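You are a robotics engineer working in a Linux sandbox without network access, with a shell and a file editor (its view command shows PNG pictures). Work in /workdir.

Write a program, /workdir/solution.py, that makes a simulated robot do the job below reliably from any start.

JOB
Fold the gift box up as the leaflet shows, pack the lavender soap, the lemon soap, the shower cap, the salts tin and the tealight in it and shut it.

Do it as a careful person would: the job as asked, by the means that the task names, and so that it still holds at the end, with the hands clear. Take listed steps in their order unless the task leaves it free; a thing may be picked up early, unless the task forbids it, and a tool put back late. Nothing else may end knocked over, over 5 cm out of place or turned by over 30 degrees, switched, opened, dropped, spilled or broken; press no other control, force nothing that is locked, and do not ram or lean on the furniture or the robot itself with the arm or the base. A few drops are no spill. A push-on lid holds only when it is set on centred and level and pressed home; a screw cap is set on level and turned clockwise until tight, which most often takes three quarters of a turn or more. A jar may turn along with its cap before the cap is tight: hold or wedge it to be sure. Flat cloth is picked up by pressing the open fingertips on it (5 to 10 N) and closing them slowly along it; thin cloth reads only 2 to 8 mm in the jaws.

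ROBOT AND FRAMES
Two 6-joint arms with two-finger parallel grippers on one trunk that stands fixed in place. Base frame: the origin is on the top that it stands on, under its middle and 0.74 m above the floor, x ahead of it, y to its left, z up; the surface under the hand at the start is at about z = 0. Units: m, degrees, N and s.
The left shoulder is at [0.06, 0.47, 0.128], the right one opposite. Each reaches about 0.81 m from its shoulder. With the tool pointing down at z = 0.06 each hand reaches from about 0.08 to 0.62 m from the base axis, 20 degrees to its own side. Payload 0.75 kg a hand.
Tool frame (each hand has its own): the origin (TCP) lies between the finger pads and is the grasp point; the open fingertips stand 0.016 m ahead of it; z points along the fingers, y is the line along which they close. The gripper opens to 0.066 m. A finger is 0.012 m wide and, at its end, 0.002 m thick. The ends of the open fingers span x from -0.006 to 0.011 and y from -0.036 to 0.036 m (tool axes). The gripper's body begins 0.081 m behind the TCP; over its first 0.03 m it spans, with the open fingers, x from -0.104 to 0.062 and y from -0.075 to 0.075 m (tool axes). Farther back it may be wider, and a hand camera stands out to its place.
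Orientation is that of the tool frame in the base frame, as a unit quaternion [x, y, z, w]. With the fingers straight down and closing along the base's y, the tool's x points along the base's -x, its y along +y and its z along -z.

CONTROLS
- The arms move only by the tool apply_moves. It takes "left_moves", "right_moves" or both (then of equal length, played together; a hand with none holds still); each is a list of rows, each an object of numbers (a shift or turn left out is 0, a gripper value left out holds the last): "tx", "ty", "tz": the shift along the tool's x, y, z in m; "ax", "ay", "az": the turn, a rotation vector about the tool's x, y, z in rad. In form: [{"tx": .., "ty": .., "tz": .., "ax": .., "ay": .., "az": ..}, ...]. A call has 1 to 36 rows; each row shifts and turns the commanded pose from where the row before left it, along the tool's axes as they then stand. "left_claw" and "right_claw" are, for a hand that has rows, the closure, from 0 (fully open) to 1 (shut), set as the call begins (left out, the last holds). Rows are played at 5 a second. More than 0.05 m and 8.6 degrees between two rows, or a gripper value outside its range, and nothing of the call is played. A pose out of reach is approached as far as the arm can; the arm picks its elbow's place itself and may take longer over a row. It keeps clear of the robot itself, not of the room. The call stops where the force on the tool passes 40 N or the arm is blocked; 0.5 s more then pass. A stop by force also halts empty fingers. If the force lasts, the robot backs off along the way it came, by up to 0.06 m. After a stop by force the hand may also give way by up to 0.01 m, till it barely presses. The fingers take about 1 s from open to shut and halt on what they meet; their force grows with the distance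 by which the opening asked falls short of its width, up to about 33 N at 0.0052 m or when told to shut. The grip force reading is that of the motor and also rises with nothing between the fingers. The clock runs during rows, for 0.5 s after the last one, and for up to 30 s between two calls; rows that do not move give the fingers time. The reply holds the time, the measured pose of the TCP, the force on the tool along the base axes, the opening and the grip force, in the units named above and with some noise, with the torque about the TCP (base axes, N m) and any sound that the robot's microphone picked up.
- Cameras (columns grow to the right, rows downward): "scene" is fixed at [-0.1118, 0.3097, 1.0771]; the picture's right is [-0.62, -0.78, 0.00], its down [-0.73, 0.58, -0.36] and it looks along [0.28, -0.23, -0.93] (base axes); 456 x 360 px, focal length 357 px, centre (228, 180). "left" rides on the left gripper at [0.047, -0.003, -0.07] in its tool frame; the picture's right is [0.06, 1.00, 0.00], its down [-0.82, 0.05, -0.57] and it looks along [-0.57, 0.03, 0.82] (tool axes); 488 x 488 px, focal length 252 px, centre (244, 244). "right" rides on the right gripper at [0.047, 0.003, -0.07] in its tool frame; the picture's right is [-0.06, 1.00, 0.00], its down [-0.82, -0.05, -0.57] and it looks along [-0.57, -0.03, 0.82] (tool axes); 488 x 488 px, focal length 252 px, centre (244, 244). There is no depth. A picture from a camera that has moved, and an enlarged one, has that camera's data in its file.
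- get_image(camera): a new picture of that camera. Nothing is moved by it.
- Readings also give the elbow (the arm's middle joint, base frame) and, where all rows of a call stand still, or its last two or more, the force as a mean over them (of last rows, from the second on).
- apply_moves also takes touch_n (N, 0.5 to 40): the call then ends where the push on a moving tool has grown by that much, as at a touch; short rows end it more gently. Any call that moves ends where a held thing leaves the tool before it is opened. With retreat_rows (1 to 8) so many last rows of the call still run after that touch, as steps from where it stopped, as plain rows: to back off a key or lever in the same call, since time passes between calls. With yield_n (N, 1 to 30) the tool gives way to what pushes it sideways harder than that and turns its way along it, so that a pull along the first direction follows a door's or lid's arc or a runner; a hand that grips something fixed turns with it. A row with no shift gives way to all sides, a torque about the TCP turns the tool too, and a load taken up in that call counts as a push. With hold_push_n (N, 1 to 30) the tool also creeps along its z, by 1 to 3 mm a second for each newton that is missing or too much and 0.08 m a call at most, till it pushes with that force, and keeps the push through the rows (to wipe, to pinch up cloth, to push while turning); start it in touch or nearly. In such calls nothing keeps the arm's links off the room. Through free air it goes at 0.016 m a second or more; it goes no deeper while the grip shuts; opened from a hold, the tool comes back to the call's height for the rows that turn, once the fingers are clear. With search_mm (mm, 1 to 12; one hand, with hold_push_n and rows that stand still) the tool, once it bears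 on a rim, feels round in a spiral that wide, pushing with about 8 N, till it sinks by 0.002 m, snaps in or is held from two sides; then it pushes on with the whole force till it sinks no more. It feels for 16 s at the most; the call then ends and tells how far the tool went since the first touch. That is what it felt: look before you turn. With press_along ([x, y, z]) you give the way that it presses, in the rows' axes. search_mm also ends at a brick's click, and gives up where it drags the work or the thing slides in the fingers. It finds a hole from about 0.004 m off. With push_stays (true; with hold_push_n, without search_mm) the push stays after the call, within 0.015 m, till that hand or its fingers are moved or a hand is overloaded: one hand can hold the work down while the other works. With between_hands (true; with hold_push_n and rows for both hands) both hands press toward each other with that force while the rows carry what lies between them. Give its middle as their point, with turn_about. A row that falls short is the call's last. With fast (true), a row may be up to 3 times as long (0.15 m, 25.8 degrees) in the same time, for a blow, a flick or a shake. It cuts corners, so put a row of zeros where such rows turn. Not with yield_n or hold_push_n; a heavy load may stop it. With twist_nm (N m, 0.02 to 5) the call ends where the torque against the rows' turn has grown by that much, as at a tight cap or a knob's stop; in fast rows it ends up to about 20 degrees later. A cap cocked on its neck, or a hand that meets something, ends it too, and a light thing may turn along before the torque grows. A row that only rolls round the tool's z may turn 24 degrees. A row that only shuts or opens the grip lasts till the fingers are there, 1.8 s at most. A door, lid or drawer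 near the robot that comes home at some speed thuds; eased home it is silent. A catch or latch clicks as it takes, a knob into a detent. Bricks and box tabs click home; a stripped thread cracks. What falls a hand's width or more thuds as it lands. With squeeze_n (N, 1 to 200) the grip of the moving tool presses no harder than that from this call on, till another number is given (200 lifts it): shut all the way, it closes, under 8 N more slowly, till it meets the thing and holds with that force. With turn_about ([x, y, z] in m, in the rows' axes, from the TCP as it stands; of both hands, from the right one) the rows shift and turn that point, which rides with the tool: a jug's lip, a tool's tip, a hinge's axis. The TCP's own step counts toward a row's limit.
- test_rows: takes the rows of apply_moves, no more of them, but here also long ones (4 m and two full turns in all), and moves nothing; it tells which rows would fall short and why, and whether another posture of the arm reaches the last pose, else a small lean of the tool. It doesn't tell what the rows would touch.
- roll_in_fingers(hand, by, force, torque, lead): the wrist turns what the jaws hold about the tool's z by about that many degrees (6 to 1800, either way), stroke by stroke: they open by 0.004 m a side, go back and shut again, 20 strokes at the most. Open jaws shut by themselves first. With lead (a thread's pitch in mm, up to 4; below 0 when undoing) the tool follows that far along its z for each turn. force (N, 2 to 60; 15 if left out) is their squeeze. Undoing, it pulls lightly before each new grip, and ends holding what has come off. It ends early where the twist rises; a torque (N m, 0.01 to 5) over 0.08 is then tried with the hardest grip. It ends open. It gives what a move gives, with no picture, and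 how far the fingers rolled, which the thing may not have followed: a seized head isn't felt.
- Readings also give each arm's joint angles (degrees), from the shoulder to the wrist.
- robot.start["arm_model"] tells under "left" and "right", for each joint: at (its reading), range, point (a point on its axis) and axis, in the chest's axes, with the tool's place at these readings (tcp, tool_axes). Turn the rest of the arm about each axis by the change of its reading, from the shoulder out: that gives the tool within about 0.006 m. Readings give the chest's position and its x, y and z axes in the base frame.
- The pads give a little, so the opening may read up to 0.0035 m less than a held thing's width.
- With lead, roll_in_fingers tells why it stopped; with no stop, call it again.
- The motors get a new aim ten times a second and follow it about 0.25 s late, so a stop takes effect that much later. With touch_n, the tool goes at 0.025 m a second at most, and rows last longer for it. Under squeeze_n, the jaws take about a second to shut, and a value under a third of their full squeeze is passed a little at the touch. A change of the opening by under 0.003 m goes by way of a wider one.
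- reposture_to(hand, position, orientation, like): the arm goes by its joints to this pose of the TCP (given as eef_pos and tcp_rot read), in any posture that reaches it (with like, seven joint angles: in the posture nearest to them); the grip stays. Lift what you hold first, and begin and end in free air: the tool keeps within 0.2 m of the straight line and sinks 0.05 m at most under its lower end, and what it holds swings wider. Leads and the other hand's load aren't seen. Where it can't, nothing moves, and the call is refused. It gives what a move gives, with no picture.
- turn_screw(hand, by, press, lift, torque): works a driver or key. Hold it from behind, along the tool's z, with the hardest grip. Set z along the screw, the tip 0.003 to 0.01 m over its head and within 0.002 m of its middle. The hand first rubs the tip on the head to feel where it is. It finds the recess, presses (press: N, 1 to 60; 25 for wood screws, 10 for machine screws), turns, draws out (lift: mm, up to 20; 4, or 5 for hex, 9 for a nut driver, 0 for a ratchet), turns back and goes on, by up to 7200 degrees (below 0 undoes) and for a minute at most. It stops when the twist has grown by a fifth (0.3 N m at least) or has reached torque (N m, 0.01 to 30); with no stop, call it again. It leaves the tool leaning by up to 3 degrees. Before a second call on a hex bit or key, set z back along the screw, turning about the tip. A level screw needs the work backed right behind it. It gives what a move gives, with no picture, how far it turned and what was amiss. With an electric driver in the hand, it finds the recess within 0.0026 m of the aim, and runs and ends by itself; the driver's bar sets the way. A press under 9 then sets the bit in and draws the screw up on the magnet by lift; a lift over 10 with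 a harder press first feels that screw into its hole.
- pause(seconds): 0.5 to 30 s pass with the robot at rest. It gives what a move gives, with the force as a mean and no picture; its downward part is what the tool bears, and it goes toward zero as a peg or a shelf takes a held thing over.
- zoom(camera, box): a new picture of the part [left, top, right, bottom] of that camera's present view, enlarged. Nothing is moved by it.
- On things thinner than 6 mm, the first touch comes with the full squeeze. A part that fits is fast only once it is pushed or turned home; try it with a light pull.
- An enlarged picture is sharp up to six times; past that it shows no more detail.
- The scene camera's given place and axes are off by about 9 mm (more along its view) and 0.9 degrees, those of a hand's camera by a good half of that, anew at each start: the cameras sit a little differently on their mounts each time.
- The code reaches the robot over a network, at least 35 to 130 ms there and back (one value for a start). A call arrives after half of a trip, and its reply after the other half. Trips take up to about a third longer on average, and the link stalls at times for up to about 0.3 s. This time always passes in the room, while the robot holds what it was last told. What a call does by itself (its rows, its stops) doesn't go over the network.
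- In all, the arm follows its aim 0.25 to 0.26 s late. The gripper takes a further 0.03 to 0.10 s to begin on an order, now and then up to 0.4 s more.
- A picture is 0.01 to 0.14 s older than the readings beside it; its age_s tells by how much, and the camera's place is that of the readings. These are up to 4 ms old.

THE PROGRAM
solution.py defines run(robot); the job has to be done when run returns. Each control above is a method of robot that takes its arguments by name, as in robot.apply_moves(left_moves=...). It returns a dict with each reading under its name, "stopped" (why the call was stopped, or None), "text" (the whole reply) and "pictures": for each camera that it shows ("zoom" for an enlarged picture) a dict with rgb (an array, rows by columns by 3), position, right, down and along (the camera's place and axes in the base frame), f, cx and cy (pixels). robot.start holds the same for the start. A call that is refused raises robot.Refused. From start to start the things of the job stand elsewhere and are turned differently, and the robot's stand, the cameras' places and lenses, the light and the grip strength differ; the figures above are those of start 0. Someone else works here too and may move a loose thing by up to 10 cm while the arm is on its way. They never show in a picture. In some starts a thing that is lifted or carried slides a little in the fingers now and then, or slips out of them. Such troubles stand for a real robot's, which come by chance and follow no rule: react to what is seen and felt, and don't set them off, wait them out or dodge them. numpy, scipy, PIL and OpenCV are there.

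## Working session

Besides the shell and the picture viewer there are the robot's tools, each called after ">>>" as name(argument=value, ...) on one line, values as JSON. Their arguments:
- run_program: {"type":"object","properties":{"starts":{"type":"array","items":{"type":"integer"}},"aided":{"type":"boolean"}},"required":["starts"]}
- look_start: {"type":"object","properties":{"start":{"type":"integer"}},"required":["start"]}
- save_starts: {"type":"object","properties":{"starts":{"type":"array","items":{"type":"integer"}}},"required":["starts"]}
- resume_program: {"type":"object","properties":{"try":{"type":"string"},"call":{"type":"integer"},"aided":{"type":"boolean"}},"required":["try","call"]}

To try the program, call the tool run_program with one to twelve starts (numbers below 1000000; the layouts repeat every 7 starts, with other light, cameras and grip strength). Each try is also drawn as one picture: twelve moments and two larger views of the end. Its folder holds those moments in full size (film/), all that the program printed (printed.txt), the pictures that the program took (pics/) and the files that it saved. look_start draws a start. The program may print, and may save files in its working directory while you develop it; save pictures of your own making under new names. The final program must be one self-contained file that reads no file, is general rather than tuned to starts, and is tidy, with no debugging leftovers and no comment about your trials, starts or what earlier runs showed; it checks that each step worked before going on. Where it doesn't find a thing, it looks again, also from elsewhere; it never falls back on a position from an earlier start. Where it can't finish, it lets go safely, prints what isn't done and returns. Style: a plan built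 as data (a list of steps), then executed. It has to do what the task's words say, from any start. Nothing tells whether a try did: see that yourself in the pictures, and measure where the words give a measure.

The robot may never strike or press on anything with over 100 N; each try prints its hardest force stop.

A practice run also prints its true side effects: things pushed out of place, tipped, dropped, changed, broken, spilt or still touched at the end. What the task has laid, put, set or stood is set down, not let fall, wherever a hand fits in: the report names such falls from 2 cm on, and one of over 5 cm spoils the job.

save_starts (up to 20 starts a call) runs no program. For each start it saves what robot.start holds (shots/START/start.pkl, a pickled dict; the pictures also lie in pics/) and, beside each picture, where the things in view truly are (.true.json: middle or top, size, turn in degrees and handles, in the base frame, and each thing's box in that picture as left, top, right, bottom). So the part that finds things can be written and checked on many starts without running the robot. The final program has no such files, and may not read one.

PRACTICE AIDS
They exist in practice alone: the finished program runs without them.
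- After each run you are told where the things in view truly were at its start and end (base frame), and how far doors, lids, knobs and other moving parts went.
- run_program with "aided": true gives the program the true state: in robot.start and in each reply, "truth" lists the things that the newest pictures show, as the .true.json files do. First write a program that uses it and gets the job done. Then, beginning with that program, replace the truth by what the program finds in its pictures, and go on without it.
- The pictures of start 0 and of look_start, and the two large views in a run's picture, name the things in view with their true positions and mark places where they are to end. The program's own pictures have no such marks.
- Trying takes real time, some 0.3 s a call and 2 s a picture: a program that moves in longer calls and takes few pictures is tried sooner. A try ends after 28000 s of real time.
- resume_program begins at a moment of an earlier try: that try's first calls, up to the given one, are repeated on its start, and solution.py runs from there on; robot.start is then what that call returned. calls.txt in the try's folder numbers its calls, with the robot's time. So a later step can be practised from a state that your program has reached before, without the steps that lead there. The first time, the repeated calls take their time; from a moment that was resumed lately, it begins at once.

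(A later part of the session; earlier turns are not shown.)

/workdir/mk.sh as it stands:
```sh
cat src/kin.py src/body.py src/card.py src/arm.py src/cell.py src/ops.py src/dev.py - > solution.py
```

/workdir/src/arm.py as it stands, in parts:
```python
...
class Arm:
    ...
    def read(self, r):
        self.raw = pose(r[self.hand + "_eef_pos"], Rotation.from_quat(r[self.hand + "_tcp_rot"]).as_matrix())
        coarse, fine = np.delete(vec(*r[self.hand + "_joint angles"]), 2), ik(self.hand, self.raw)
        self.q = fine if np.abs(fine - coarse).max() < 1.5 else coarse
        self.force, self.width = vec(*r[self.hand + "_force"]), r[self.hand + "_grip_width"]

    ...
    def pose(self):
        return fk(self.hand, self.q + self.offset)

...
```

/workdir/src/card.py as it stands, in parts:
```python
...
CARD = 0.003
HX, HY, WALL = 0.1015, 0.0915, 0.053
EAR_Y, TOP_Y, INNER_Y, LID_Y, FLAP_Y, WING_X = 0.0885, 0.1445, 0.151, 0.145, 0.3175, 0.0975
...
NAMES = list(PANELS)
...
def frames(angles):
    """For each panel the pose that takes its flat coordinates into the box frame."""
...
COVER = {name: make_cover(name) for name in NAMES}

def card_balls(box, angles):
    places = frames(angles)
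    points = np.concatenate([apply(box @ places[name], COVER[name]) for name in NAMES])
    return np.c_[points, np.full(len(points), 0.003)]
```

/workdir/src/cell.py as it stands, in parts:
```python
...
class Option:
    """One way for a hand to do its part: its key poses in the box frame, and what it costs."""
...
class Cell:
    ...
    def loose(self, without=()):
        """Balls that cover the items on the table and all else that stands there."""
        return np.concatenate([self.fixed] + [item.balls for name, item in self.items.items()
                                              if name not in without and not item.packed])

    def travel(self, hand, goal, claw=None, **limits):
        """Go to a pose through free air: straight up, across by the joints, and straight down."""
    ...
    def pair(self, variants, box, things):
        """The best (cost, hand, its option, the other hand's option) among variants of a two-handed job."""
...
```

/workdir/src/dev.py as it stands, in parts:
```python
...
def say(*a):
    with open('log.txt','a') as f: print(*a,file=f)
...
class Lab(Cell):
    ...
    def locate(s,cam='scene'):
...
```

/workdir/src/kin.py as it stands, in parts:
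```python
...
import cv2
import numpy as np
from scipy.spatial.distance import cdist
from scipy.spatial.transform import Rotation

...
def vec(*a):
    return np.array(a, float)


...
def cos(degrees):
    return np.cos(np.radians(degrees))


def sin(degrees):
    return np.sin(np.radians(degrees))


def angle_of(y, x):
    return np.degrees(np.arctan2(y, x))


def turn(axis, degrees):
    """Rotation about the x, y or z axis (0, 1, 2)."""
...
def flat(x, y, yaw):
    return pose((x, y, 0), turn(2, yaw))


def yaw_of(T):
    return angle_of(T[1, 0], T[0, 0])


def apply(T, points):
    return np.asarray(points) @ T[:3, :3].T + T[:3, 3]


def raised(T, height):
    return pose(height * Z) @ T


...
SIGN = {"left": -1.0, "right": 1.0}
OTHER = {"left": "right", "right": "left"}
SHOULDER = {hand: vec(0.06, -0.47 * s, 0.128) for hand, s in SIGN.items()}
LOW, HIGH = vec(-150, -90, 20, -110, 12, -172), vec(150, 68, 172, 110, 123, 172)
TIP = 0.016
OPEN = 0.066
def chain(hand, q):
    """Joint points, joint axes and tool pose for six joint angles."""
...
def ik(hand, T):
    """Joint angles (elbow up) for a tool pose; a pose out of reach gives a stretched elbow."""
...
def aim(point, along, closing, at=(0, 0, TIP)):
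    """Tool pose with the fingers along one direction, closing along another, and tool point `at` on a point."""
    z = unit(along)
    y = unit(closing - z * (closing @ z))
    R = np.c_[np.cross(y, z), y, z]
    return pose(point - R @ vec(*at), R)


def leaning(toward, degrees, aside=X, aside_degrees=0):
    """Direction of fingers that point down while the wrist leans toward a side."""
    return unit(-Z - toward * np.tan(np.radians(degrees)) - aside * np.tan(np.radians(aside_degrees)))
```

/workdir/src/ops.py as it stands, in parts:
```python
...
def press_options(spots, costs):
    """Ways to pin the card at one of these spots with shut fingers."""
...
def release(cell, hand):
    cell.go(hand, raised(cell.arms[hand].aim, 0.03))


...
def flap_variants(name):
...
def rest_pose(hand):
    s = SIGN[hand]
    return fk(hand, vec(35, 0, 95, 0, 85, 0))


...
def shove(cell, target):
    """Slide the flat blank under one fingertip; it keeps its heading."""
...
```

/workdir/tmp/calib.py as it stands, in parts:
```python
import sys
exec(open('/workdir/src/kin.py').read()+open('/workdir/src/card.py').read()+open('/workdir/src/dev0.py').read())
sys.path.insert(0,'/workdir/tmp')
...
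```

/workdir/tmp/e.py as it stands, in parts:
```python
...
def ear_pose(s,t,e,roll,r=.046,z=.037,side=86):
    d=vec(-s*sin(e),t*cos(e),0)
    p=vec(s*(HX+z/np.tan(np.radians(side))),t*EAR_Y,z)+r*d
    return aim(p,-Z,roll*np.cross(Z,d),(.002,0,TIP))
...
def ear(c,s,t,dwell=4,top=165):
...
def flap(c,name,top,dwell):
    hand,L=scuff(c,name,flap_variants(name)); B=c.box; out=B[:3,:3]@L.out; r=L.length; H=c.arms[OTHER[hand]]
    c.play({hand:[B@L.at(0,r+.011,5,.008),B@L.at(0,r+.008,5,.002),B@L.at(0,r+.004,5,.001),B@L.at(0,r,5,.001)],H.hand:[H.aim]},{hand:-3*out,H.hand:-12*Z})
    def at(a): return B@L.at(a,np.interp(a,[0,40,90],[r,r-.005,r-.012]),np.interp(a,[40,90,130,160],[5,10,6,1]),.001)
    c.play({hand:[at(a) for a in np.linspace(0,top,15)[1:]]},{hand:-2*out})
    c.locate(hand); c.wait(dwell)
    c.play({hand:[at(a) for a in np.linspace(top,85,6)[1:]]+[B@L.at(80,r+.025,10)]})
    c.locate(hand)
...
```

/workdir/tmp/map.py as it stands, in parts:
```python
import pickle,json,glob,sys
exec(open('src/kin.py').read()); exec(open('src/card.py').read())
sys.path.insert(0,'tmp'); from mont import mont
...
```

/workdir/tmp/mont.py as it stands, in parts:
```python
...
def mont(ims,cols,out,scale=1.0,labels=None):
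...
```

```bash
cd /workdir; python3 - <<'EOF'
s=open('tmp/map.py').read()
s=s.replace("exec(open('src/kin.py').read()); exec(open('src/card.py').read())","exec(open('src/kin.py').read()+open('src/card.py').read())")
exec(s)
EOF
cat tmp/mont.py; cat tmp/fake.py | head -60
```

```text
0 {'gift box': (0.054, -0.174, 177.0), 'lavender': (-0.007, 0.293, -89.0), 'lemon so': (0.235, 0.161, 27.0), 'shower c': (0.214, 0.365, -2.0), 'salts ti': (0.139, 0.264, -96.0), 'tealight': (0.06, 0.262, -76.0), 'leaflet': (0.428, -0.255, -89.0), 'socket c': (0.32, 0.11, -98.0)}
1 {'gift box': (0.151, -0.222, 4.0), 'lavender': (0.271, 0.378, 110.0), 'lemon so': (0.108, 0.326, -141.0), 'shower c': (0.199, 0.511, 153.0), 'tealight': (0.241, 0.302, 86.0), 'salts ti': (0.151, 0.215, 77.0)}
2 {'gift box': (0.076, -0.246, 147.0), 'lavender': (0.069, 0.32, -84.0), 'lemon so': (0.124, 0.169, 20.0), 'shower c': (0.216, 0.44, -2.0), 'salts ti': (0.205, 0.09, -101.0), 'tealight': (0.041, 0.141, -80.0), 'socket c': (0.32, 0.11, -98.0), 'leaflet': (0.457, -0.246, -92.0)}
3 {'gift box': (0.202, -0.157, -30.0), 'lavender': (0.125, 0.351, 108.0), 'lemon so': (0.158, 0.256, -164.0), 'shower c': (0.273, 0.477, 134.0), 'salts ti': (0.063, 0.103, 71.0), 'tealight': (0.318, 0.235, 76.0)}
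4 {'gift box': (0.229, -0.203, -8.0), 'lavender': (0.191, 0.353, 120.0), 'lemon so': (0.132, 0.243, -162.0), 'shower c': (0.236, 0.468, -178.0), 'salts ti': (0.221, 0.24, 62.0), 'tealight': (0.394, 0.271, 116.0)}
5 {'gift box': (0.124, -0.208, 151.0), 'lavender': (0.124, 0.231, -55.0), 'lemon so': (0.263, 0.228, -5.0), 'shower c': (0.236, 0.352, 2.0), 'salts ti': (0.196, 0.109, -120.0), 'tealight': (0.018, 0.215, -128.0), 'socket c': (0.32, 0.11, -98.0), 'leaflet': (0.462, -0.185, -82.0)}
6 {'gift box': (0.168, -0.202, 2.0), 'lavender': (0.171, 0.356, 118.0), 'lemon so': (0.089, 0.291, 177.0), 'shower c': (0.256, 0.416, 179.0), 'salts ti': (0.187, 0.232, 62.0), 'tealight': (0.293, 0.212, 121.0)}
import sys,cv2,numpy as np
def mont(ims,cols,out,scale=1.0,labels=None):
    h=max(i.shape[0] for i in ims);w=max(i.shape[1] for i in ims)
    rows=(len(ims)+cols-1)//cols
    M=np.zeros((rows*h,cols*w,3),np.uint8)
    for k,i in enumerate(ims):
        i=i.copy()
        if labels: cv2.putText(i,str(labels[k]),(3,14),0,0.5,(0,0,255),1,cv2.LINE_AA)
        M[k//cols*h:k//cols*h+i.shape[0],k%cols*w:k%cols*w+i.shape[1]]=i
    if scale!=1: M=cv2.resize(M,None,fx=scale,fy=scale,interpolation=cv2.INTER_AREA if scale<1 else cv2.INTER_CUBIC)
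    cv2.imwrite(out,M)
if __name__=='__main__':
    fs=sys.argv[3:]
    mont([cv2.imread(f) for f in fs],int(sys.argv[1]),'/workdir/tmp/a.png',float(sys.argv[2]),[f.split('/')[-1][:-4] for f in fs])
# kinematic stand-in for the robot, to catch coding errors before a real run
import pickle,sys,os,time,json,numpy as np
src=open('/workdir/solution.py').read(); G={}; exec(compile(src,'solution.py','exec'),G); globals().update({k:v for k,v in G.items() if not k.startswith('__')})
class Fake:
    class Refused(Exception): pass
    def __init__(s,n):
        s.start=pickle.load(open(f'/workdir/shots/{n}/start.pkl','rb')); s.t=0
        s.start['truth']=json.load(open(f'/workdir/shots/{n}/pics/000_scene.true.json'))['things']
        s.T={h:pose(s.start[h+'_eef_pos'],Rotation.from_quat(s.start[h+'_tcp_rot']).as_matrix()) for h in SIGN}; s.w={h:.066 for h in SIGN}
    def reply(s):
        r=dict(t=s.t,stopped=None,text='',truth=s.start['truth'],pictures=s.start['pictures'])
        for h,T in s.T.items():
            r.update({h+'_eef_pos':T[:3,3],h+'_tcp_rot':Rotation.from_matrix(T[:3,:3]).as_quat(),h+'_joint angles':np.insert(ik(h,T),2,0),h+'_force':[0,0,0],h+'_grip_width':s.w[h]})
        return r
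    def apply_moves(s,**k):
        for h in SIGN:
            rows=k.get(h+'_moves',[]); assert len(rows)<=36
            for r in rows:
                v=[r.get(x,0) for x in ROW]; assert np.linalg.norm(v[:3])<=.05 and np.linalg.norm(v[3:])<=.15
                s.T[h]=s.T[h]@pose(v[:3],expm(v[3:]))
            if rows: n=len(rows)
            if h+'_claw' in k: assert rows; s.w[h]=.066*(1-k[h+'_claw'])
        s.t+=n*.2+.6; return s.reply()
    def pause(s,seconds): s.t+=seconds; return s.reply()
    def get_image(s,camera): r=s.reply(); r["truth"]=[] if s.t else r["truth"]; return r
os.makedirs('/tmp/fake',exist_ok=True); os.chdir('/tmp/fake'); os.system('rm -f log.txt')
t=time.time(); f=Fake(int(sys.argv[1]) if len(sys.argv)>1 else 4); G['run'](f); print('ok sim',round(f.t),'cpu',round(time.time()-t,1))
```

View /workdir/tmp/a.png

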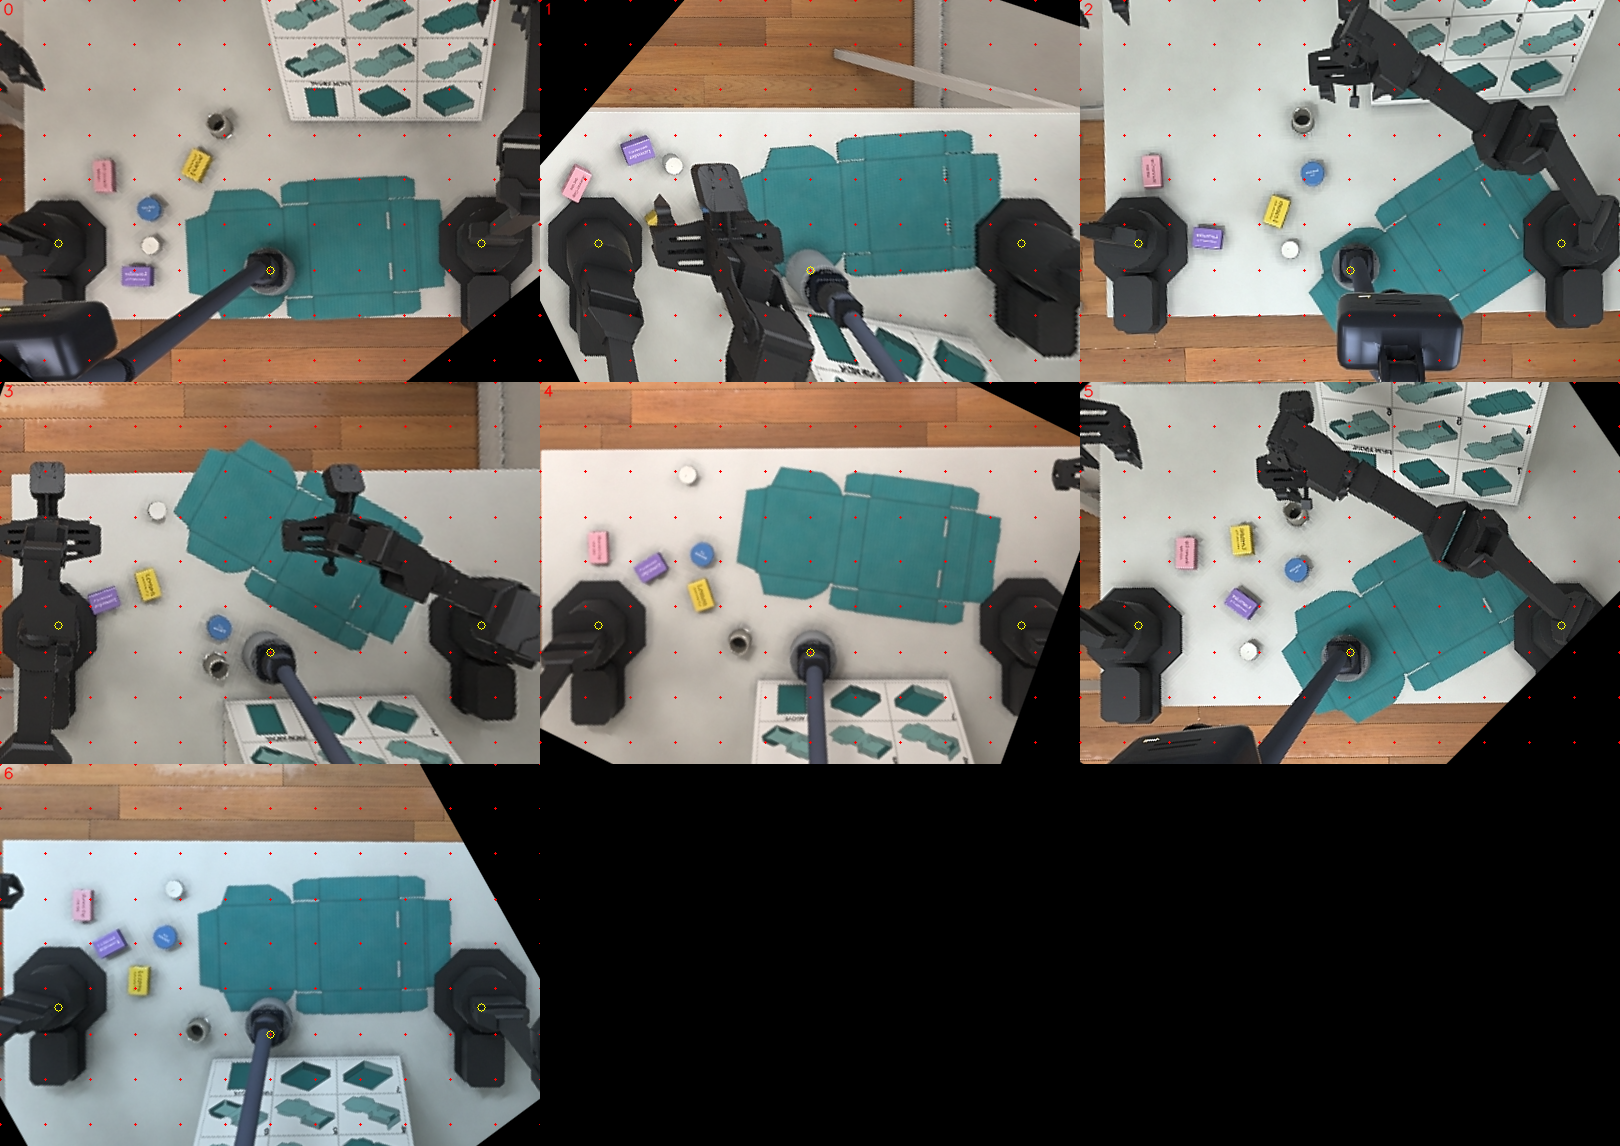

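```bash
cd /workdir; ls runs/039_start4/pics | grep png | tr '\n' ' '; python3 tmp/mont.py 3 1 runs/039_start4/pics/*{018,026,051,057,081,095}_right.png 2>/dev/null || ls runs/039_start4/pics | head
```

```text
008_scene.png 014_scene.png 023_right.png 025_right.png 029_right.png 033_right.png 045_right.png 047_right.png 051_right.png 055_right.png 065_right.png 068_right.png 073_right.png 083_right.png 086_right.png 091_right.png 100_right.png 103_right.png 106_right.png 109_right.png 112_right.png 114_right.png 116_right.png 118_right.png 121_right.png 123_right.png 127_right.png 129_right.png 132_right.png 134_right.png 136_right.png 138_right.png 140_right.png 143_right.png 008_scene.json
008_scene.png
014_scene.json
014_scene.png
023_right.json
023_right.png
025_right.json
025_right.png
029_right.json
029_right.png
```

```bash
cd /workdir; p=runs/039_start4/pics; python3 tmp/mont.py 3 1 $p/025_right.png $p/033_right.png $p/073_right.png $p/106_right.png $p/121_right.png $(ls runs/047_start4/pics/*right.png | tail -1)
```

```text
(no output)
```

View /workdir/tmp/a.png

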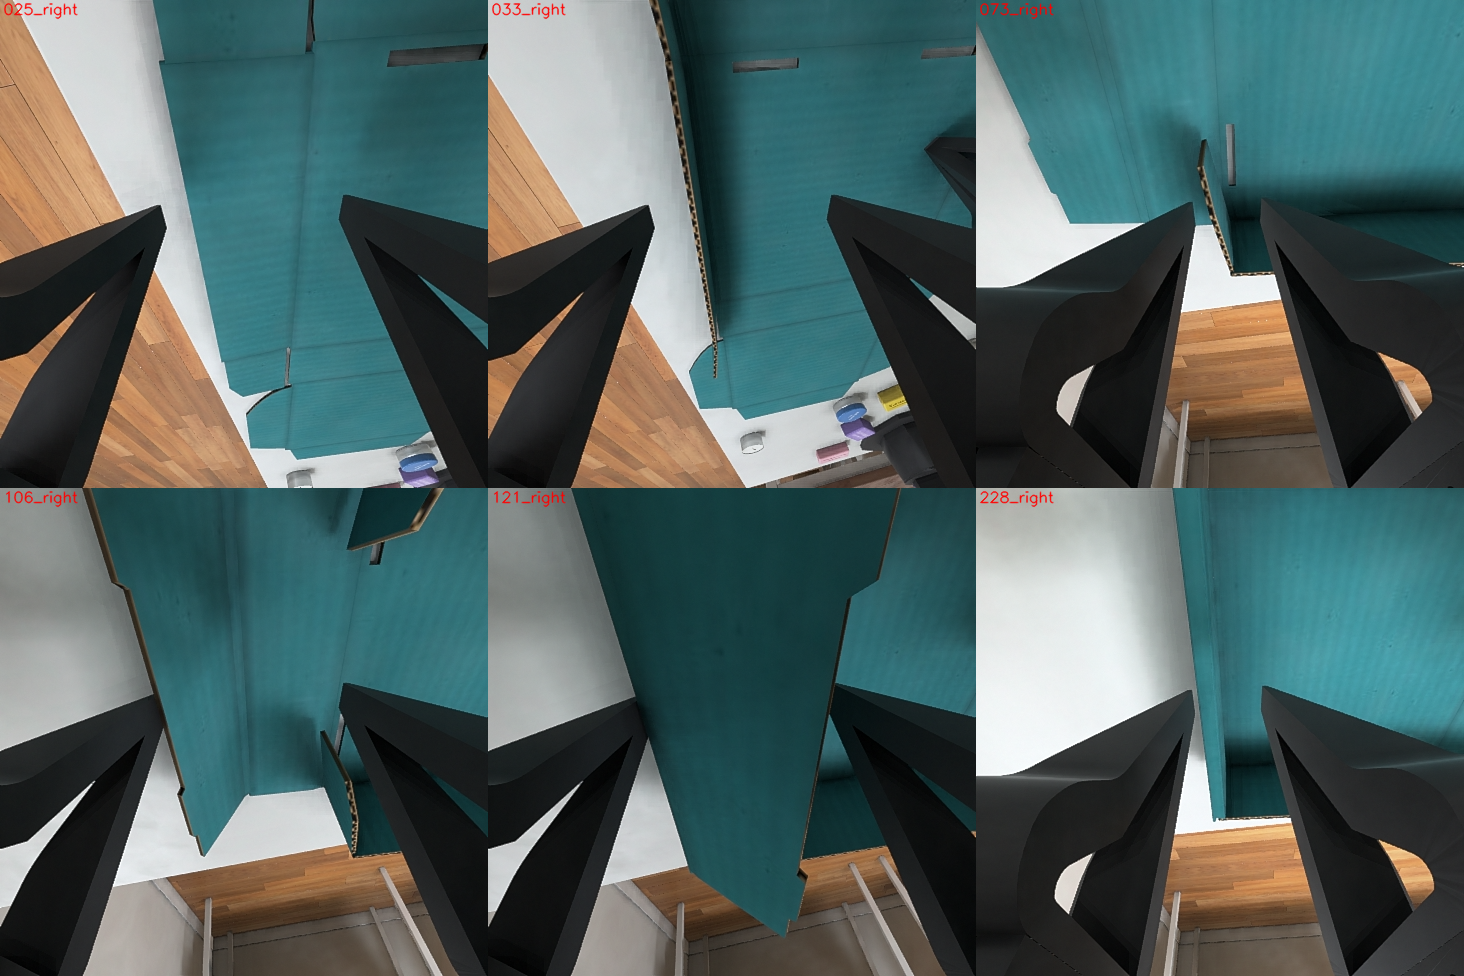

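```bash
cd /workdir; cat >> tmp/x1.py <<'EOF'
def ear_variants(s,t):
    works=[Option([ear_pose(s,t,e,roll) for e in (0,40,80,120,165)],.03,roll=roll) for roll in (1,-1)]
    spots=[(-s*.07,-t*.06),(-s*.07,t*.06),(-s*.07,0),(0,-t*.06),(-s*.04,-t*.03),(-s*.04,.12)]
    holds=press_options(spots,np.arange(len(spots))*.1)
    return [(h,works,holds) for h in SIGN]
def reach(c,variants):
    if c.pair(variants,c.box,c.loose()) is None:
        cand=sorted([(dx,dy) for dx in np.arange(-.04,.061,.02) for dy in np.arange(-.14,.15,.02)],key=lambda d:np.hypot(*d))
        for d in cand:
            B=pose((*d,0))@c.box; B2=pose((*(np.array(d)*1.2),0))@c.box
            if c.pair(variants,B,c.loose()) is not None and c.pair(variants,B2,c.loose()) is not None:
                say('shove',d)
                for a in c.arms.values():
                    if a.push.any(): release(c,a.hand)
                    c.travel(a.hand,rest_pose(a.hand))
                shove(c,pose((*(np.array(d)*1.1),0))@c.box); c.locate(); return
EOF
cat tmp/x1.py - > tmp/e.py <<'EOF'
def run(robot):
    c=Lab(robot,('050_start4',208))
    for k in list(c.items): del c.items[k]
    for s in (-1,):
        reach(c,ear_variants(s,1)); ear(c,s,1,6,165)
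    for name,top,dwell in (('wing+',155,4),('wing-',168,4),('flap',172,8)):
        reach(c,flap_variants(name)); flap(c,name,top,dwell)
    for a in c.arms.values():
        if a.push.any(): release(c,a.hand)
        c.travel(a.hand,rest_pose(a.hand))
    c.locate()
EOF
sh mk.sh < tmp/e.py; timeout 500 python3 tmp/fake.py 4; grep -v "^[0-9]* [lr] t" /tmp/fake/log.txt | grep -v '\*'
```

```text
===== ear -1 1Traceback (most recent call last):
  File "/workdir/tmp/fake.py", line 27, in <module>
    t=time.time(); f=Fake(int(sys.argv[1]) if len(sys.argv)>1 else 4); G['run'](f); print('ok sim',round(f.t),'cpu',round(time.time()-t,1))
                                                                       ~~~~~~~~^^^
  File "solution.py", line 882, in run
    reach(c,ear_variants(s,1)); ear(c,s,1,6,165)
                                ~~~^^^^^^^^^^^^^
  File "solution.py", line 698, in ear
    hand,w=engage(c,ear_variants(s,t)); B=c.box
           ~~~~~~^^^^^^^^^^^^^^^^^^^^^
  File "solution.py", line 574, in engage
    raise Trouble("no way to reach")
Trouble: no way to reach
```

```bash
cd /workdir; mkdir -p old/src2; cp src/*.py tmp/x1.py old/src2/; cat tmp/why.py | head -30; python3 - <<'EOF'
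import json,glob
for L in range(7):
    things={}
    for n in (L,L+7):
        for f in glob.glob(f'/workdir/shots/{n}/pics/*.true.json'):
            for x in json.load(open(f))['things']: things[x['name']]=x
    for k in ('leaflet','socket cup'):
        if k in things: print(L,things[k])
    print(L,[k for k in things if not k.startswith('gift')])
EOF
grep -h "leaflet\|socket" runs/*/printed.txt | head -3; python3 -c "
import pickle
s=pickle.load(open('/workdir/shots/3/start.pkl','rb')); print(s.keys()); print(s['text'])"
```

```text
def why(c,variants,box=None):
    box=c.box if box is None else box
    st=card_balls(box,c.angles); st=st[st[:,2]>.01]
    for hand,works,holds in variants:
        for o in works:
            q=ik(hand,box@o.keys); a=balls(hand,q,o.width)
            print(hand,'lim',np.round(np.minimum(q-LOW,HIGH-q).min(0)),'own',own_gap(hand,q,a).min().round(3),'things',gap(a[...,:HAND+2,:],c.loose()).min().round(3),'card',gap(a[...,FINGERS:HAND,:],st).min().round(3),'q6',q[[0,-1],5].round())
        print('  holds',len(c.rank(OTHER[hand],holds,box,st,c.loose())))
0 {'name': 'leaflet', 'centre': [0.428, 0.255, 0.133], 'size': [0.42, 0.193, 0.265], 'yaw': -89.0, 'tilt': 0, 'foot_top_z': [0.0, 0.265], 'box': [0, 7, 278, 488]}
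0 {'name': 'socket cup', 'centre': [0.32, -0.11, 0.018], 'size': [0.052, 0.052, 0.036], 'yaw': -98.0, 'tilt': 0, 'foot_top_z': [0.0, 0.036]}
0 ['lavender soap', 'lemon soap', 'shower cap', 'salts tin', 'tealight', 'leaflet', 'socket cup']
1 ['lavender soap', 'lemon soap', 'shower cap', 'tealight', 'salts tin']
2 {'name': 'leaflet', 'centre': [0.457, 0.246, 0.133], 'size': [0.42, 0.193, 0.265], 'yaw': -92.0, 'tilt': 0, 'foot_top_z': [0.0, 0.265], 'box': [0, 86, 219, 488]}
2 {'name': 'socket cup', 'centre': [0.32, -0.11, 0.018], 'size': [0.052, 0.052, 0.036], 'yaw': -98.0, 'tilt': 0, 'foot_top_z': [0.0, 0.036]}
2 ['lavender soap', 'lemon soap', 'shower cap', 'salts tin', 'tealight', 'socket cup', 'leaflet']
3 ['lavender soap', 'lemon soap', 'shower cap', 'salts tin', 'tealight']
4 ['lavender soap', 'lemon soap', 'shower cap', 'salts tin', 'tealight']
5 {'name': 'leaflet', 'centre': [0.462, 0.185, 0.133], 'size': [0.42, 0.193, 0.265], 'yaw': -82.0, 'tilt': 0, 'foot_top_z': [0.0, 0.265], 'box': [0, 46, 201, 467]}
5 {'name': 'socket cup', 'centre': [0.32, -0.11, 0.018], 'size': [0.052, 0.052, 0.036], 'yaw': -98.0, 'tilt': 0, 'foot_top_z': [0.0, 0.036]}
5 ['lavender soap', 'lemon soap', 'shower cap', 'salts tin', 'tealight', 'socket cup', 'leaflet']
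6 ['lavender soap', 'lemon soap', 'shower cap', 'salts tin', 'tealight']
{'name': 'leaflet', 'centre': [0.428, 0.255, 0.133], 'size': [0.42, 0.193, 0.265], 'yaw': -89.0, 'tilt': 0, 'foot_top_z': [0.0, 0.265]}
{'name': 'socket cup', 'centre': [0.32, -0.11, 0.018], 'size': [0.052, 0.052, 0.036], 'yaw': -98.0, 'tilt': 0, 'foot_top_z': [0.0, 0.036]}
dict_keys(['stopped', 'text', 't', 'left_eef_pos', 'left_tcp_rot', 'left_force', 'left_ft_torque', 'left_grip_width', 'left_gripper_force', 'left_joint angles', 'left_elbow', 'right_eef_pos', 'right_tcp_rot', 'right_force', 'right_ft_torque', 'right_grip_width', 'right_gripper_force', 'right_joint angles', 'right_elbow', 'chest position', 'chest axes', 'pictures', 'arm_model'])
t: 0.0
left_eef_pos: [0.2963, 0.4538, 0.2598]
left_tcp_rot: [0.001, 1.0, 0.001, -0.003]
left_force: [0.1, 0.7, 0.1]
left_ft_torque: [0.01, -0.02, -0.04]
left_grip_width: 0.0661
left_gripper_force: 0.0
left_joint angles: [4.0, -22.5, 0.0, 106.5, -0.1, 96.5, 3.9]
left_elbow: [0.001, 0.4752, 0.428]
right_eef_pos: [0.2898, 0.0047, 0.2047]
right_tcp_rot: [-0.001, 1.0, -0.007, -0.003]
right_force: [0.1, -0.3, 0.2]
right_ft_torque: [0.02, -0.03, 0.01]
right_grip_width: 0.066
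right_gripper_force: 0.1
right_joint angles: [64.2, 42.3, 0.0, 29.3, 0.0, 109.3, 64.0]
right_elbow: [0.1658, -0.2507, 0.3089]
chest position: [-0.0, 0.0, 0.128]
chest axes: [[1.0, 0.0, 0.0], [0.0, 1.0, 0.0], [0.0, 0.0, 1.0]]
```

```bash
cd /workdir; cat > src/ground.py <<'EOF'


# ---------------------------------------------------------------- the table and what stands on it
CELL, CORNER = 0.005, vec(-0.45, -0.75)
GRID = CORNER + CELL * np.stack(np.mgrid[:250, :300], -1)


def lookup(field, points, step=(CELL, CELL, 0.01)):
    n = field.ndim
    index = np.rint((points[..., :n] - np.r_[CORNER, 0][:n]) / step[:n]).astype(int)
    return field[tuple(np.clip(index[..., k], 0, field.shape[k] - 1) for k in range(n))]


def depth(mask):
    """How far each cell lies inside a mask (below 0: outside)."""
    return CELL * (ndimage.distance_transform_edt(mask) - ndimage.distance_transform_edt(~mask))


class Ground:
    """Where the table bears, and the room around things that must not be touched."""

    def __init__(self, table, blocked, middle):
        self.table = depth(table)
        shares = np.linspace(0, 1, 80)[:, None, None]
        cells = GRID[blocked]
        behind = lookup(blocked, middle + shares * (cells - middle)).mean(0) * np.linalg.norm(cells - middle, axis=1)
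        height = np.full(blocked.shape, -1.0)
        height[blocked] = np.minimum(0.04 + 1.4 * behind, 0.3)
        labels, count = ndimage.label(blocked)
        small = np.r_[False, ndimage.sum(blocked, labels, range(1, count + 1)) * CELL ** 2 < 0.008]
        height[small[labels]] = 0.05
        solid = height[..., None] >= 0.01 * np.arange(42)
        solid[0, 0, 0] = True
        self.distance = ndimage.distance_transform_edt(~solid, sampling=(CELL, CELL, 0.01)).astype("f4")

    def gap(self, a):
        return (lookup(self.distance, a) - a[..., 3]).min(-1)

    def card_room(self, points, moving):
        """Room of the card at these points: all of it keeps off things, what is raised also off the robot."""
        a = np.concatenate([points, np.full(points.shape[:-1] + (1,), 0.006)], -1)
        gaps = [self.gap(a), lookup(self.table, points).min(-1) + 0.07]
        if moving.any():
            gaps += [post_gap(a[..., moving, :], *post) for post in MAST + BASES]
        return np.min(gaps, 0)
EOF
cat > src/body.py <<'EOF'


# ---------------------------------------------------------------- clearance
FINGER = np.array([(0.002, 0.002, 0.011, 0.006), (0, 0.006, -0.004, 0.010), (-0.003, 0.011, -0.026, 0.016),
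                   (-0.016, 0.016, -0.055, 0.016), (0.016, 0.016, -0.058, 0.016)])
PALM = np.array([(0, 0.045, -0.112, 0.034), (0, -0.045, -0.112, 0.034), (0, 0, -0.118, 0.04),
                 (-0.072, 0, -0.11, 0.035), (0.047, 0, -0.078, 0.02), (0, 0, -0.16, 0.042), (0, 0, -0.2, 0.045)])
FINGERS, HAND = 2 * len(FINGER), 2 * len(FINGER) + len(PALM)
MAST = [((0, 0), 0.055, 0.06), ((0, 0), 0.03, 1.3)]
BASES = [(SHOULDER[hand][:2], 0.11, 0.18) for hand in SIGN]


def with_radii(centres, radii):
    return np.concatenate([centres, np.broadcast_to(np.reshape(radii, (-1, 1)), centres.shape[:-1] + (1,))], -1)


def hand_balls(T, width):
    """Balls (x, y, z, radius) that cover a hand: the fingers first, then the palm."""
    finger = FINGER + (0, width / 2, 0, 0)
    local = np.r_[finger, finger * (1, -1, 1, 1), PALM]
    return with_radii(apply(T, local[:, :3]), local[:, 3])


def balls(hand, q, width):
    """Balls that cover a whole arm."""
    points, _, T = chain(hand, q)
    shoulder, elbow, wrist = (points[..., None, k, :] for k in (1, 2, 3))
    return np.concatenate([hand_balls(T, width),
                           with_radii(wrist + np.linspace(0.2, 1, 5)[:, None] * (elbow - wrist), 0.042),
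                           with_radii(elbow + np.linspace(0.25, 0.75, 3)[:, None] * (shoulder - elbow), 0.05)], -2)


def gap(a, b):
    """For each set of balls in a, the least distance to the balls b."""
    if not len(b):
        return np.ones(a.shape[:-2])
    apart = (cdist(a.reshape(-1, 4)[:, :3], b[:, :3]) - b[:, 3]).min(1)
    return (apart.reshape(a.shape[:-1]) - a[..., 3]).min(-1)


def post_gap(a, xy, radius, top):
    """For each set of balls, the least distance to an upright cylinder."""
    out, up = np.hypot(a[..., 0] - xy[0], a[..., 1] - xy[1]) - radius, a[..., 2] - top
    return (np.where((out > 0) & (up > 0), np.hypot(out, up), np.maximum(out, up)) - a[..., 3]).min(-1)


def joint_room(q):
    """Room left to the joint limits; a degree counts as 2 mm."""
    return 0.002 * np.minimum(q - LOW, HIGH - q).min(-1)


def own_gap(hand, q, a):
    """Room left to the joint limits, the table, the arm's base and the mast."""
    base = SHOULDER[hand][:2]
    gaps = [joint_room(q), (a[..., FINGERS:, 2] - a[..., FINGERS:, 3]).min(-1) - 0.005,
            post_gap(a[..., :HAND, :], base, 0.12, 0.08), post_gap(a[..., :HAND, :], base, 0.08, 0.18)]
    return np.min(gaps + [post_gap(a, *post) for post in MAST], 0)
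EOF
python3 - <<'EOF'
s=open('/workdir/src/kin.py').read()
s=s.replace("import numpy as np\n","import numpy as np\nfrom scipy import ndimage\n")
s=s.replace("""    return np.asarray(points) @ T[:3, :3].T + T[:3, 3]
""","""    points = np.asarray(points, float)
    if points.ndim == 1:
        return T[..., :3, :3] @ points + T[..., :3, 3]
    return points @ np.swapaxes(T[..., :3, :3], -1, -2) + T[..., None, :3, 3]
""")
s=s.replace("    return pose((x, y, 0), turn(2, yaw))","    return pose(np.stack([x, y, 0 * x], -1), turn(2, yaw))")
s=s.replace("angle_of(T[1, 0], T[0, 0])","angle_of(T[..., 1, 0], T[..., 0, 0])")
open('/workdir/src/kin.py','w').write(s)
s=open('/workdir/src/card.py').read()
s=s[:s.index("def card_balls")]+'''def card_points(angles, names=NAMES):
    places = frames(angles)
    return np.concatenate([apply(places[name], COVER[name]) for name in names])


def card_balls(box, angles):
    return with_radii(apply(box, card_points(angles)), 0.003)
'''
open('/workdir/src/card.py','w').write(s)
EOF
cat > src/jobs.py <<'EOF'


# ---------------------------------------------------------------- what each step asks of the hands
class Option:
    """One way for a hand to do its part: key poses in the box frame, and the line that it works on."""

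    def __init__(self, keys, cost=0.0, line=np.nan, **details):
        self.keys, self.cost, self.line = np.array(keys), cost, line
        self.__dict__.update(details)


class Part:
    """All options of one hand in a job."""

    def __init__(self, options, width):
        self.options, self.width = options, width
        self.keys = np.array([np.r_[raised(o.keys[:1], 0.035), o.keys] for o in options])
        self.balls = hand_balls(self.keys, width)
        self.cost, self.line = np.array([(o.cost, o.line) for o in options]).T

    def only(self, good):
        return Part([o for o, keep in zip(self.options, good) if keep], self.width)

    def costs(self, hand, boxes, ground):
        """For each box pose and option: what it costs this hand, infinite where it cannot."""
        q = ik(hand, boxes[:, None, None] @ self.keys)
        good = (joint_room(q).min(-1) > 0) & (np.abs(np.diff(q, axis=2)).max((2, 3)) < 120)
        costs = np.full(good.shape, np.inf)
        if good.any():
            a = balls(hand, q[good], self.width)
            room = np.min([own_gap(hand, q[good], a), ground.gap(a) - 0.004,
                           lookup(ground.table, a[:, 1, None, [0, FINGERS // 2]]).min(-1) - 0.01 + 0 * a[..., 0, 0]], 0)
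            room = room.min(1)
            costs[good] = np.where(room > 0, 100 * np.maximum(0.015 - room, 0), np.inf)
        return costs + self.cost


class Job:
    """A working hand and a helping hand at the card, which passes through the given shapes."""

    def __init__(self, work, hold, shapes, together=True):
        self.card = np.concatenate([card_points(angles) for angles in shapes])
        self.card = self.card[np.unique(np.rint(self.card / 0.02), axis=0, return_index=True)[1]]
        raised_card = np.concatenate([card_points(angles) for angles in shapes])
        self.moving = np.abs(self.card[:, 2]) > 0.008
        hold = hold.only(gap(hold.balls, with_radii(raised_card[raised_card[:, 2] > 0.008], 0.003)).min(1) > 0.002)
        apart = np.array([gap(hold.balls, a.reshape(-1, 4)).min(1) if together else np.ones(len(hold.options))
                          for a in work.balls])
        off = np.nan_to_num(np.abs(work.line[:, None] - hold.line))
        pair = np.where((apart > 0.014) & (off < 0.025), 60 * np.maximum(0.03 - apart, 0) + 10 * off, np.inf)
        useful = np.isfinite(pair).any(0)
        self.work, self.hold, self.pair = work, hold.only(useful), pair[:, useful]

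    def solve(self, boxes, ground):
        """For each box pose the least cost, with the working hand and the two options that give it."""
        best, choice = np.full(len(boxes), np.inf), [None] * len(boxes)
        room = ground.card_room(apply(boxes, self.card), self.moving)
        for hand in SIGN:
            where = np.flatnonzero(room > 0)
            work = self.work.costs(hand, boxes[where], ground)
            where, work = where[np.isfinite(work).any(1)], work[np.isfinite(work).any(1)]
            total = work[:, :, None] + self.hold.costs(OTHER[hand], boxes[where], ground)[:, None] + self.pair
            for k, table in zip(where, total):
                w, h = np.unravel_index(table.argmin(), table.shape)
                if table[w, h] < best[k]:
                    best[k], choice[k] = table[w, h], (hand, self.work.options[w], self.hold.options[h])
        return best, choice


def pressing(spots, across=None):
    """Ways to set the shut fingertips on one of these spots; the first spots are the better ones."""
    options = []
    for rank, spot in enumerate(np.array(spots)):
        for heading, tilt in [(0, 0)] + list(itertools.product(range(0, 360, 45), (18, 34))):
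            for roll in (0, 90, 180, 270):
                T = aim(spot, leaning(turn(2, heading) @ X, tilt), turn(2, heading + roll) @ X)
                corners = apply(T, [(x, y, TIP) for x in (-0.006, 0.009) for y in (-0.002, 0.002)])
                options.append(Option([raised(T, spot[2] - corners[:, 2].min())], 0.03 * rank + tilt / 60,
                                      np.nan if across is None else spot @ across))
    return Part(options, 0)


class Lever:
    """Poses of an open hand whose outer finger works on a flap that lies beyond a crease."""

    def __init__(self, crease, out, length, roll):
        self.crease, self.out, self.length, self.roll = vec(*crease, 0), out, length, roll
        self.line = self.crease @ np.cross(Z, out)

    def finger(self, out, height, tilt, width=OPEN):
        return aim(self.crease + out * self.out + height * Z, leaning(self.out, tilt), self.roll * self.out,
                   (0.002, self.roll * width / 2, TIP))

    def rim(self, angle, more=0.0, height=0.0):
        """The fingertip at the flap's cut edge."""
        radius = self.length + more
        return self.finger(radius * cos(angle), radius * sin(angle) + height, 5)

    def face(self, angle):
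        """The fingertip on the flap's outer face."""
        radius = self.length - np.interp(angle, (0, 40, 90), (0, 0.005, 0.012))
        return self.finger(radius * cos(angle), radius * sin(angle) + 0.001,
                           np.interp(angle, (40, 90, 130, 160), (5, 10, 6, 1)))


def flap_job(name, angles, top):
    """Raise a side, a wing, the lid's flap or the lid."""
    s = -1 if name.endswith("-") else 1
    if name.startswith("side"):
        out, length, places = s * X, WALL, [(s * HX, y) for y in (0, 0.03, -0.03, 0.06, -0.06)]
        spots = [(-s * x, y, CARD) for x in (0.065, 0.03) for y in (0, 0.025, -0.025, 0.05, -0.05, 0.075, -0.075)]
    elif name.startswith("wing"):
        out, length, places = s * X, 0.0444, [(s * WING_X, y) for y in (0.245, 0.215, 0.275)]
        spots = [(-s * x, y, CARD) for x in (0.065, 0.03) for y in (0.22, 0.195, 0.255, 0.295)]
    else:
        out, length, places = Y, 0.044, [(x, FLAP_Y) for x in (0, 0.03, -0.03)]
        spots = [(x, y, CARD) for y in (0.19, 0.16) for x in (0, 0.03, -0.03)]
    levers = [Lever(place, out, length, roll) for place in places for roll in (1, -1)]
    works = [Option([v.rim(0, 0.012), v.face(45), v.face(90), v.face(top)], 0.05 * (k // 2), v.line, lever=v)
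             for k, v in enumerate(levers)]
    return Job(Part(works, OPEN), pressing(spots, np.cross(Z, out)),
               [{**angles, name: a} for a in (0, 20, 55, 90, top)])


def ear_pose(name, angle, roll, side=86.0):
    """An upright hand that holds an ear by its upper edge."""
    s, t = (-1 if name.endswith("-") else 1), (-1 if name.startswith("front") else 1)
    along = vec(-s * sin(angle), t * cos(angle), 0)
    root = vec(s * (HX + 0.037 * cos(side) / sin(side)), t * EAR_Y, 0.037)
    return aim(root + 0.046 * along, -Z, roll * np.cross(Z, along), (0.002, 0, TIP))


def ear_job(name, angles, top):
    works = [Option([ear_pose(name, a, roll) for a in np.linspace(0, top, 6)], roll=roll) for roll in (1, -1)]
    spots = [(x, y, CARD) for y in (-0.06, 0, 0.06, -0.12, 0.12) for x in (-0.065, -0.02, 0.02, 0.065)]
    return Job(Part(works, 0.03), pressing(spots), [{**angles, name: a} for a in (0, 45, 90, top)])


def front_job(name, angles, top):
    works = []
    for x, roll in itertools.product((0, -0.022, 0.022), (1, -1)):
        edge, wall = Lever((x, -INNER_Y), -Y, 0.0515, roll), Lever((x, -HY), -Y, 0, roll)
        keys = [edge.rim(0, 0.012), wall.finger(0.046, 0.02, -20, 0), wall.finger(0.03, 0.06, -8, 0),
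                wall.finger(0, 0.042, 8), wall.finger(0.105, 0.05, 26, 0.045), wall.finger(0, 0.041, 26, 0.045),
                wall.finger(0, 0.008, -8, 0)]
        works.append(Option(keys, 5 * abs(x), wall.line, lever=edge, wall=wall))
    spots = [(x, y, CARD) for y in (0.03, 0.055, 0.115) for x in (0, -0.022, 0.022)]
    shapes = [angles] + [{**angles, "front": f, "top": t} for f, t in ((0, 20), (0, 90), (45, 55), (87, 55), (90, 150))]
    return Job(Part(works, OPEN), pressing(spots, X), shapes)
EOF
cat > tmp/fmap.py <<'EOF'
import sys,time
exec(''.join(open(f'/workdir/src/{n}.py').read() for n in ('kin','body','card','ground','jobs')))
sys.path.insert(0,'tmp'); from mont import mont
g=Ground(np.pad(np.ones((248,298),bool),1),np.zeros((250,300),bool),vec(.2,-.2))
A={}
jobs={}
t=time.time()
for n in ('side+','side-'): jobs[n]=flap_job(n,A,155)
A={**A,'side+':86,'side-':86}
for n in ('front ear+','front ear-','back ear+','back ear-'): jobs[n]=ear_job(n,A,165)
A={**A,'front ear+':85,'front ear-':85,'back ear+':90,'back ear-':90}
jobs['front']=front_job('front',A,0)
A={**A,'front':90,'top':82,'inner':97,'front ear+':90,'front ear-':90}
for n in ('wing+','wing-'): jobs[n]=flap_job(n,A,165)
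A={**A,'wing+':90,'wing-':90}
jobs['flap']=flap_job('flap',A,170)
print(time.time()-t,{k:j.pair.shape for k,j in jobs.items()})
xs,ys=np.meshgrid(np.arange(.4,.039,-.02),np.arange(.16,-.341,-.02),indexing='ij')
ims=[];lab=[]
for yaw in (-30,0,30):
    for n,j in jobs.items():
        t=time.time(); c,ch=j.solve(flat(xs.ravel(),ys.ravel(),yaw+0*xs.ravel()),g); print(round(time.time()-t,1),end=' ')
        im=np.zeros((xs.size,3),'u1')
        for k,(a,b) in enumerate(zip(c,ch)):
            if b: v=255-min(a,4)*45; im[k]=(0,v,0) if b[0]=='right' else (v,v*.6,0)
        im=cv2.resize(im.reshape(*xs.shape,3),None,fx=6,fy=6,interpolation=0)
        for x in (.1,.2,.3):
            for y in (.1,0,-.1,-.2,-.3): cv2.circle(im,(int((.16-y)/.02*6+3),int((.4-x)/.02*6+3)),1,(0,0,255) if y else (255,255,255),-1)
        ims.append(np.pad(im,((16,2),(0,3),(0,0)),constant_values=200)); lab.append(f'{n} {yaw}')
mont(ims,10,'tmp/a.png',1,lab)
EOF
python3 tmp/fmap.py
```

```text
22.693315982818604 {'side+': (10, 51), 'side-': (10, 51), 'front ear+': (2, 279), 'front ear-': (2, 279), 'back ear+': (2, 279), 'back ear-': (2, 279), 'front': (6, 149), 'wing+': (6, 29), 'wing-': (6, 29), 'flap': (6, 2)}Traceback (most recent call last):
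  File "/workdir/tmp/fmap.py", line 22, in <module>
    t=time.time(); c,ch=j.solve(flat(xs.ravel(),ys.ravel(),yaw+0*xs.ravel()),g); print(round(time.time()-t,1),end=' ')
                        ~~~~~~~^^^^^^^^^^^^^^^^^^^^^^^^^^^^^^^^^^^^^^^^^^^^^^^^
  File "<string>", line 401, in solve
  File "<string>", line 373, in costs
ValueError: operands could not be broadcast together with shapes (2,1053) (1053,5) 
```

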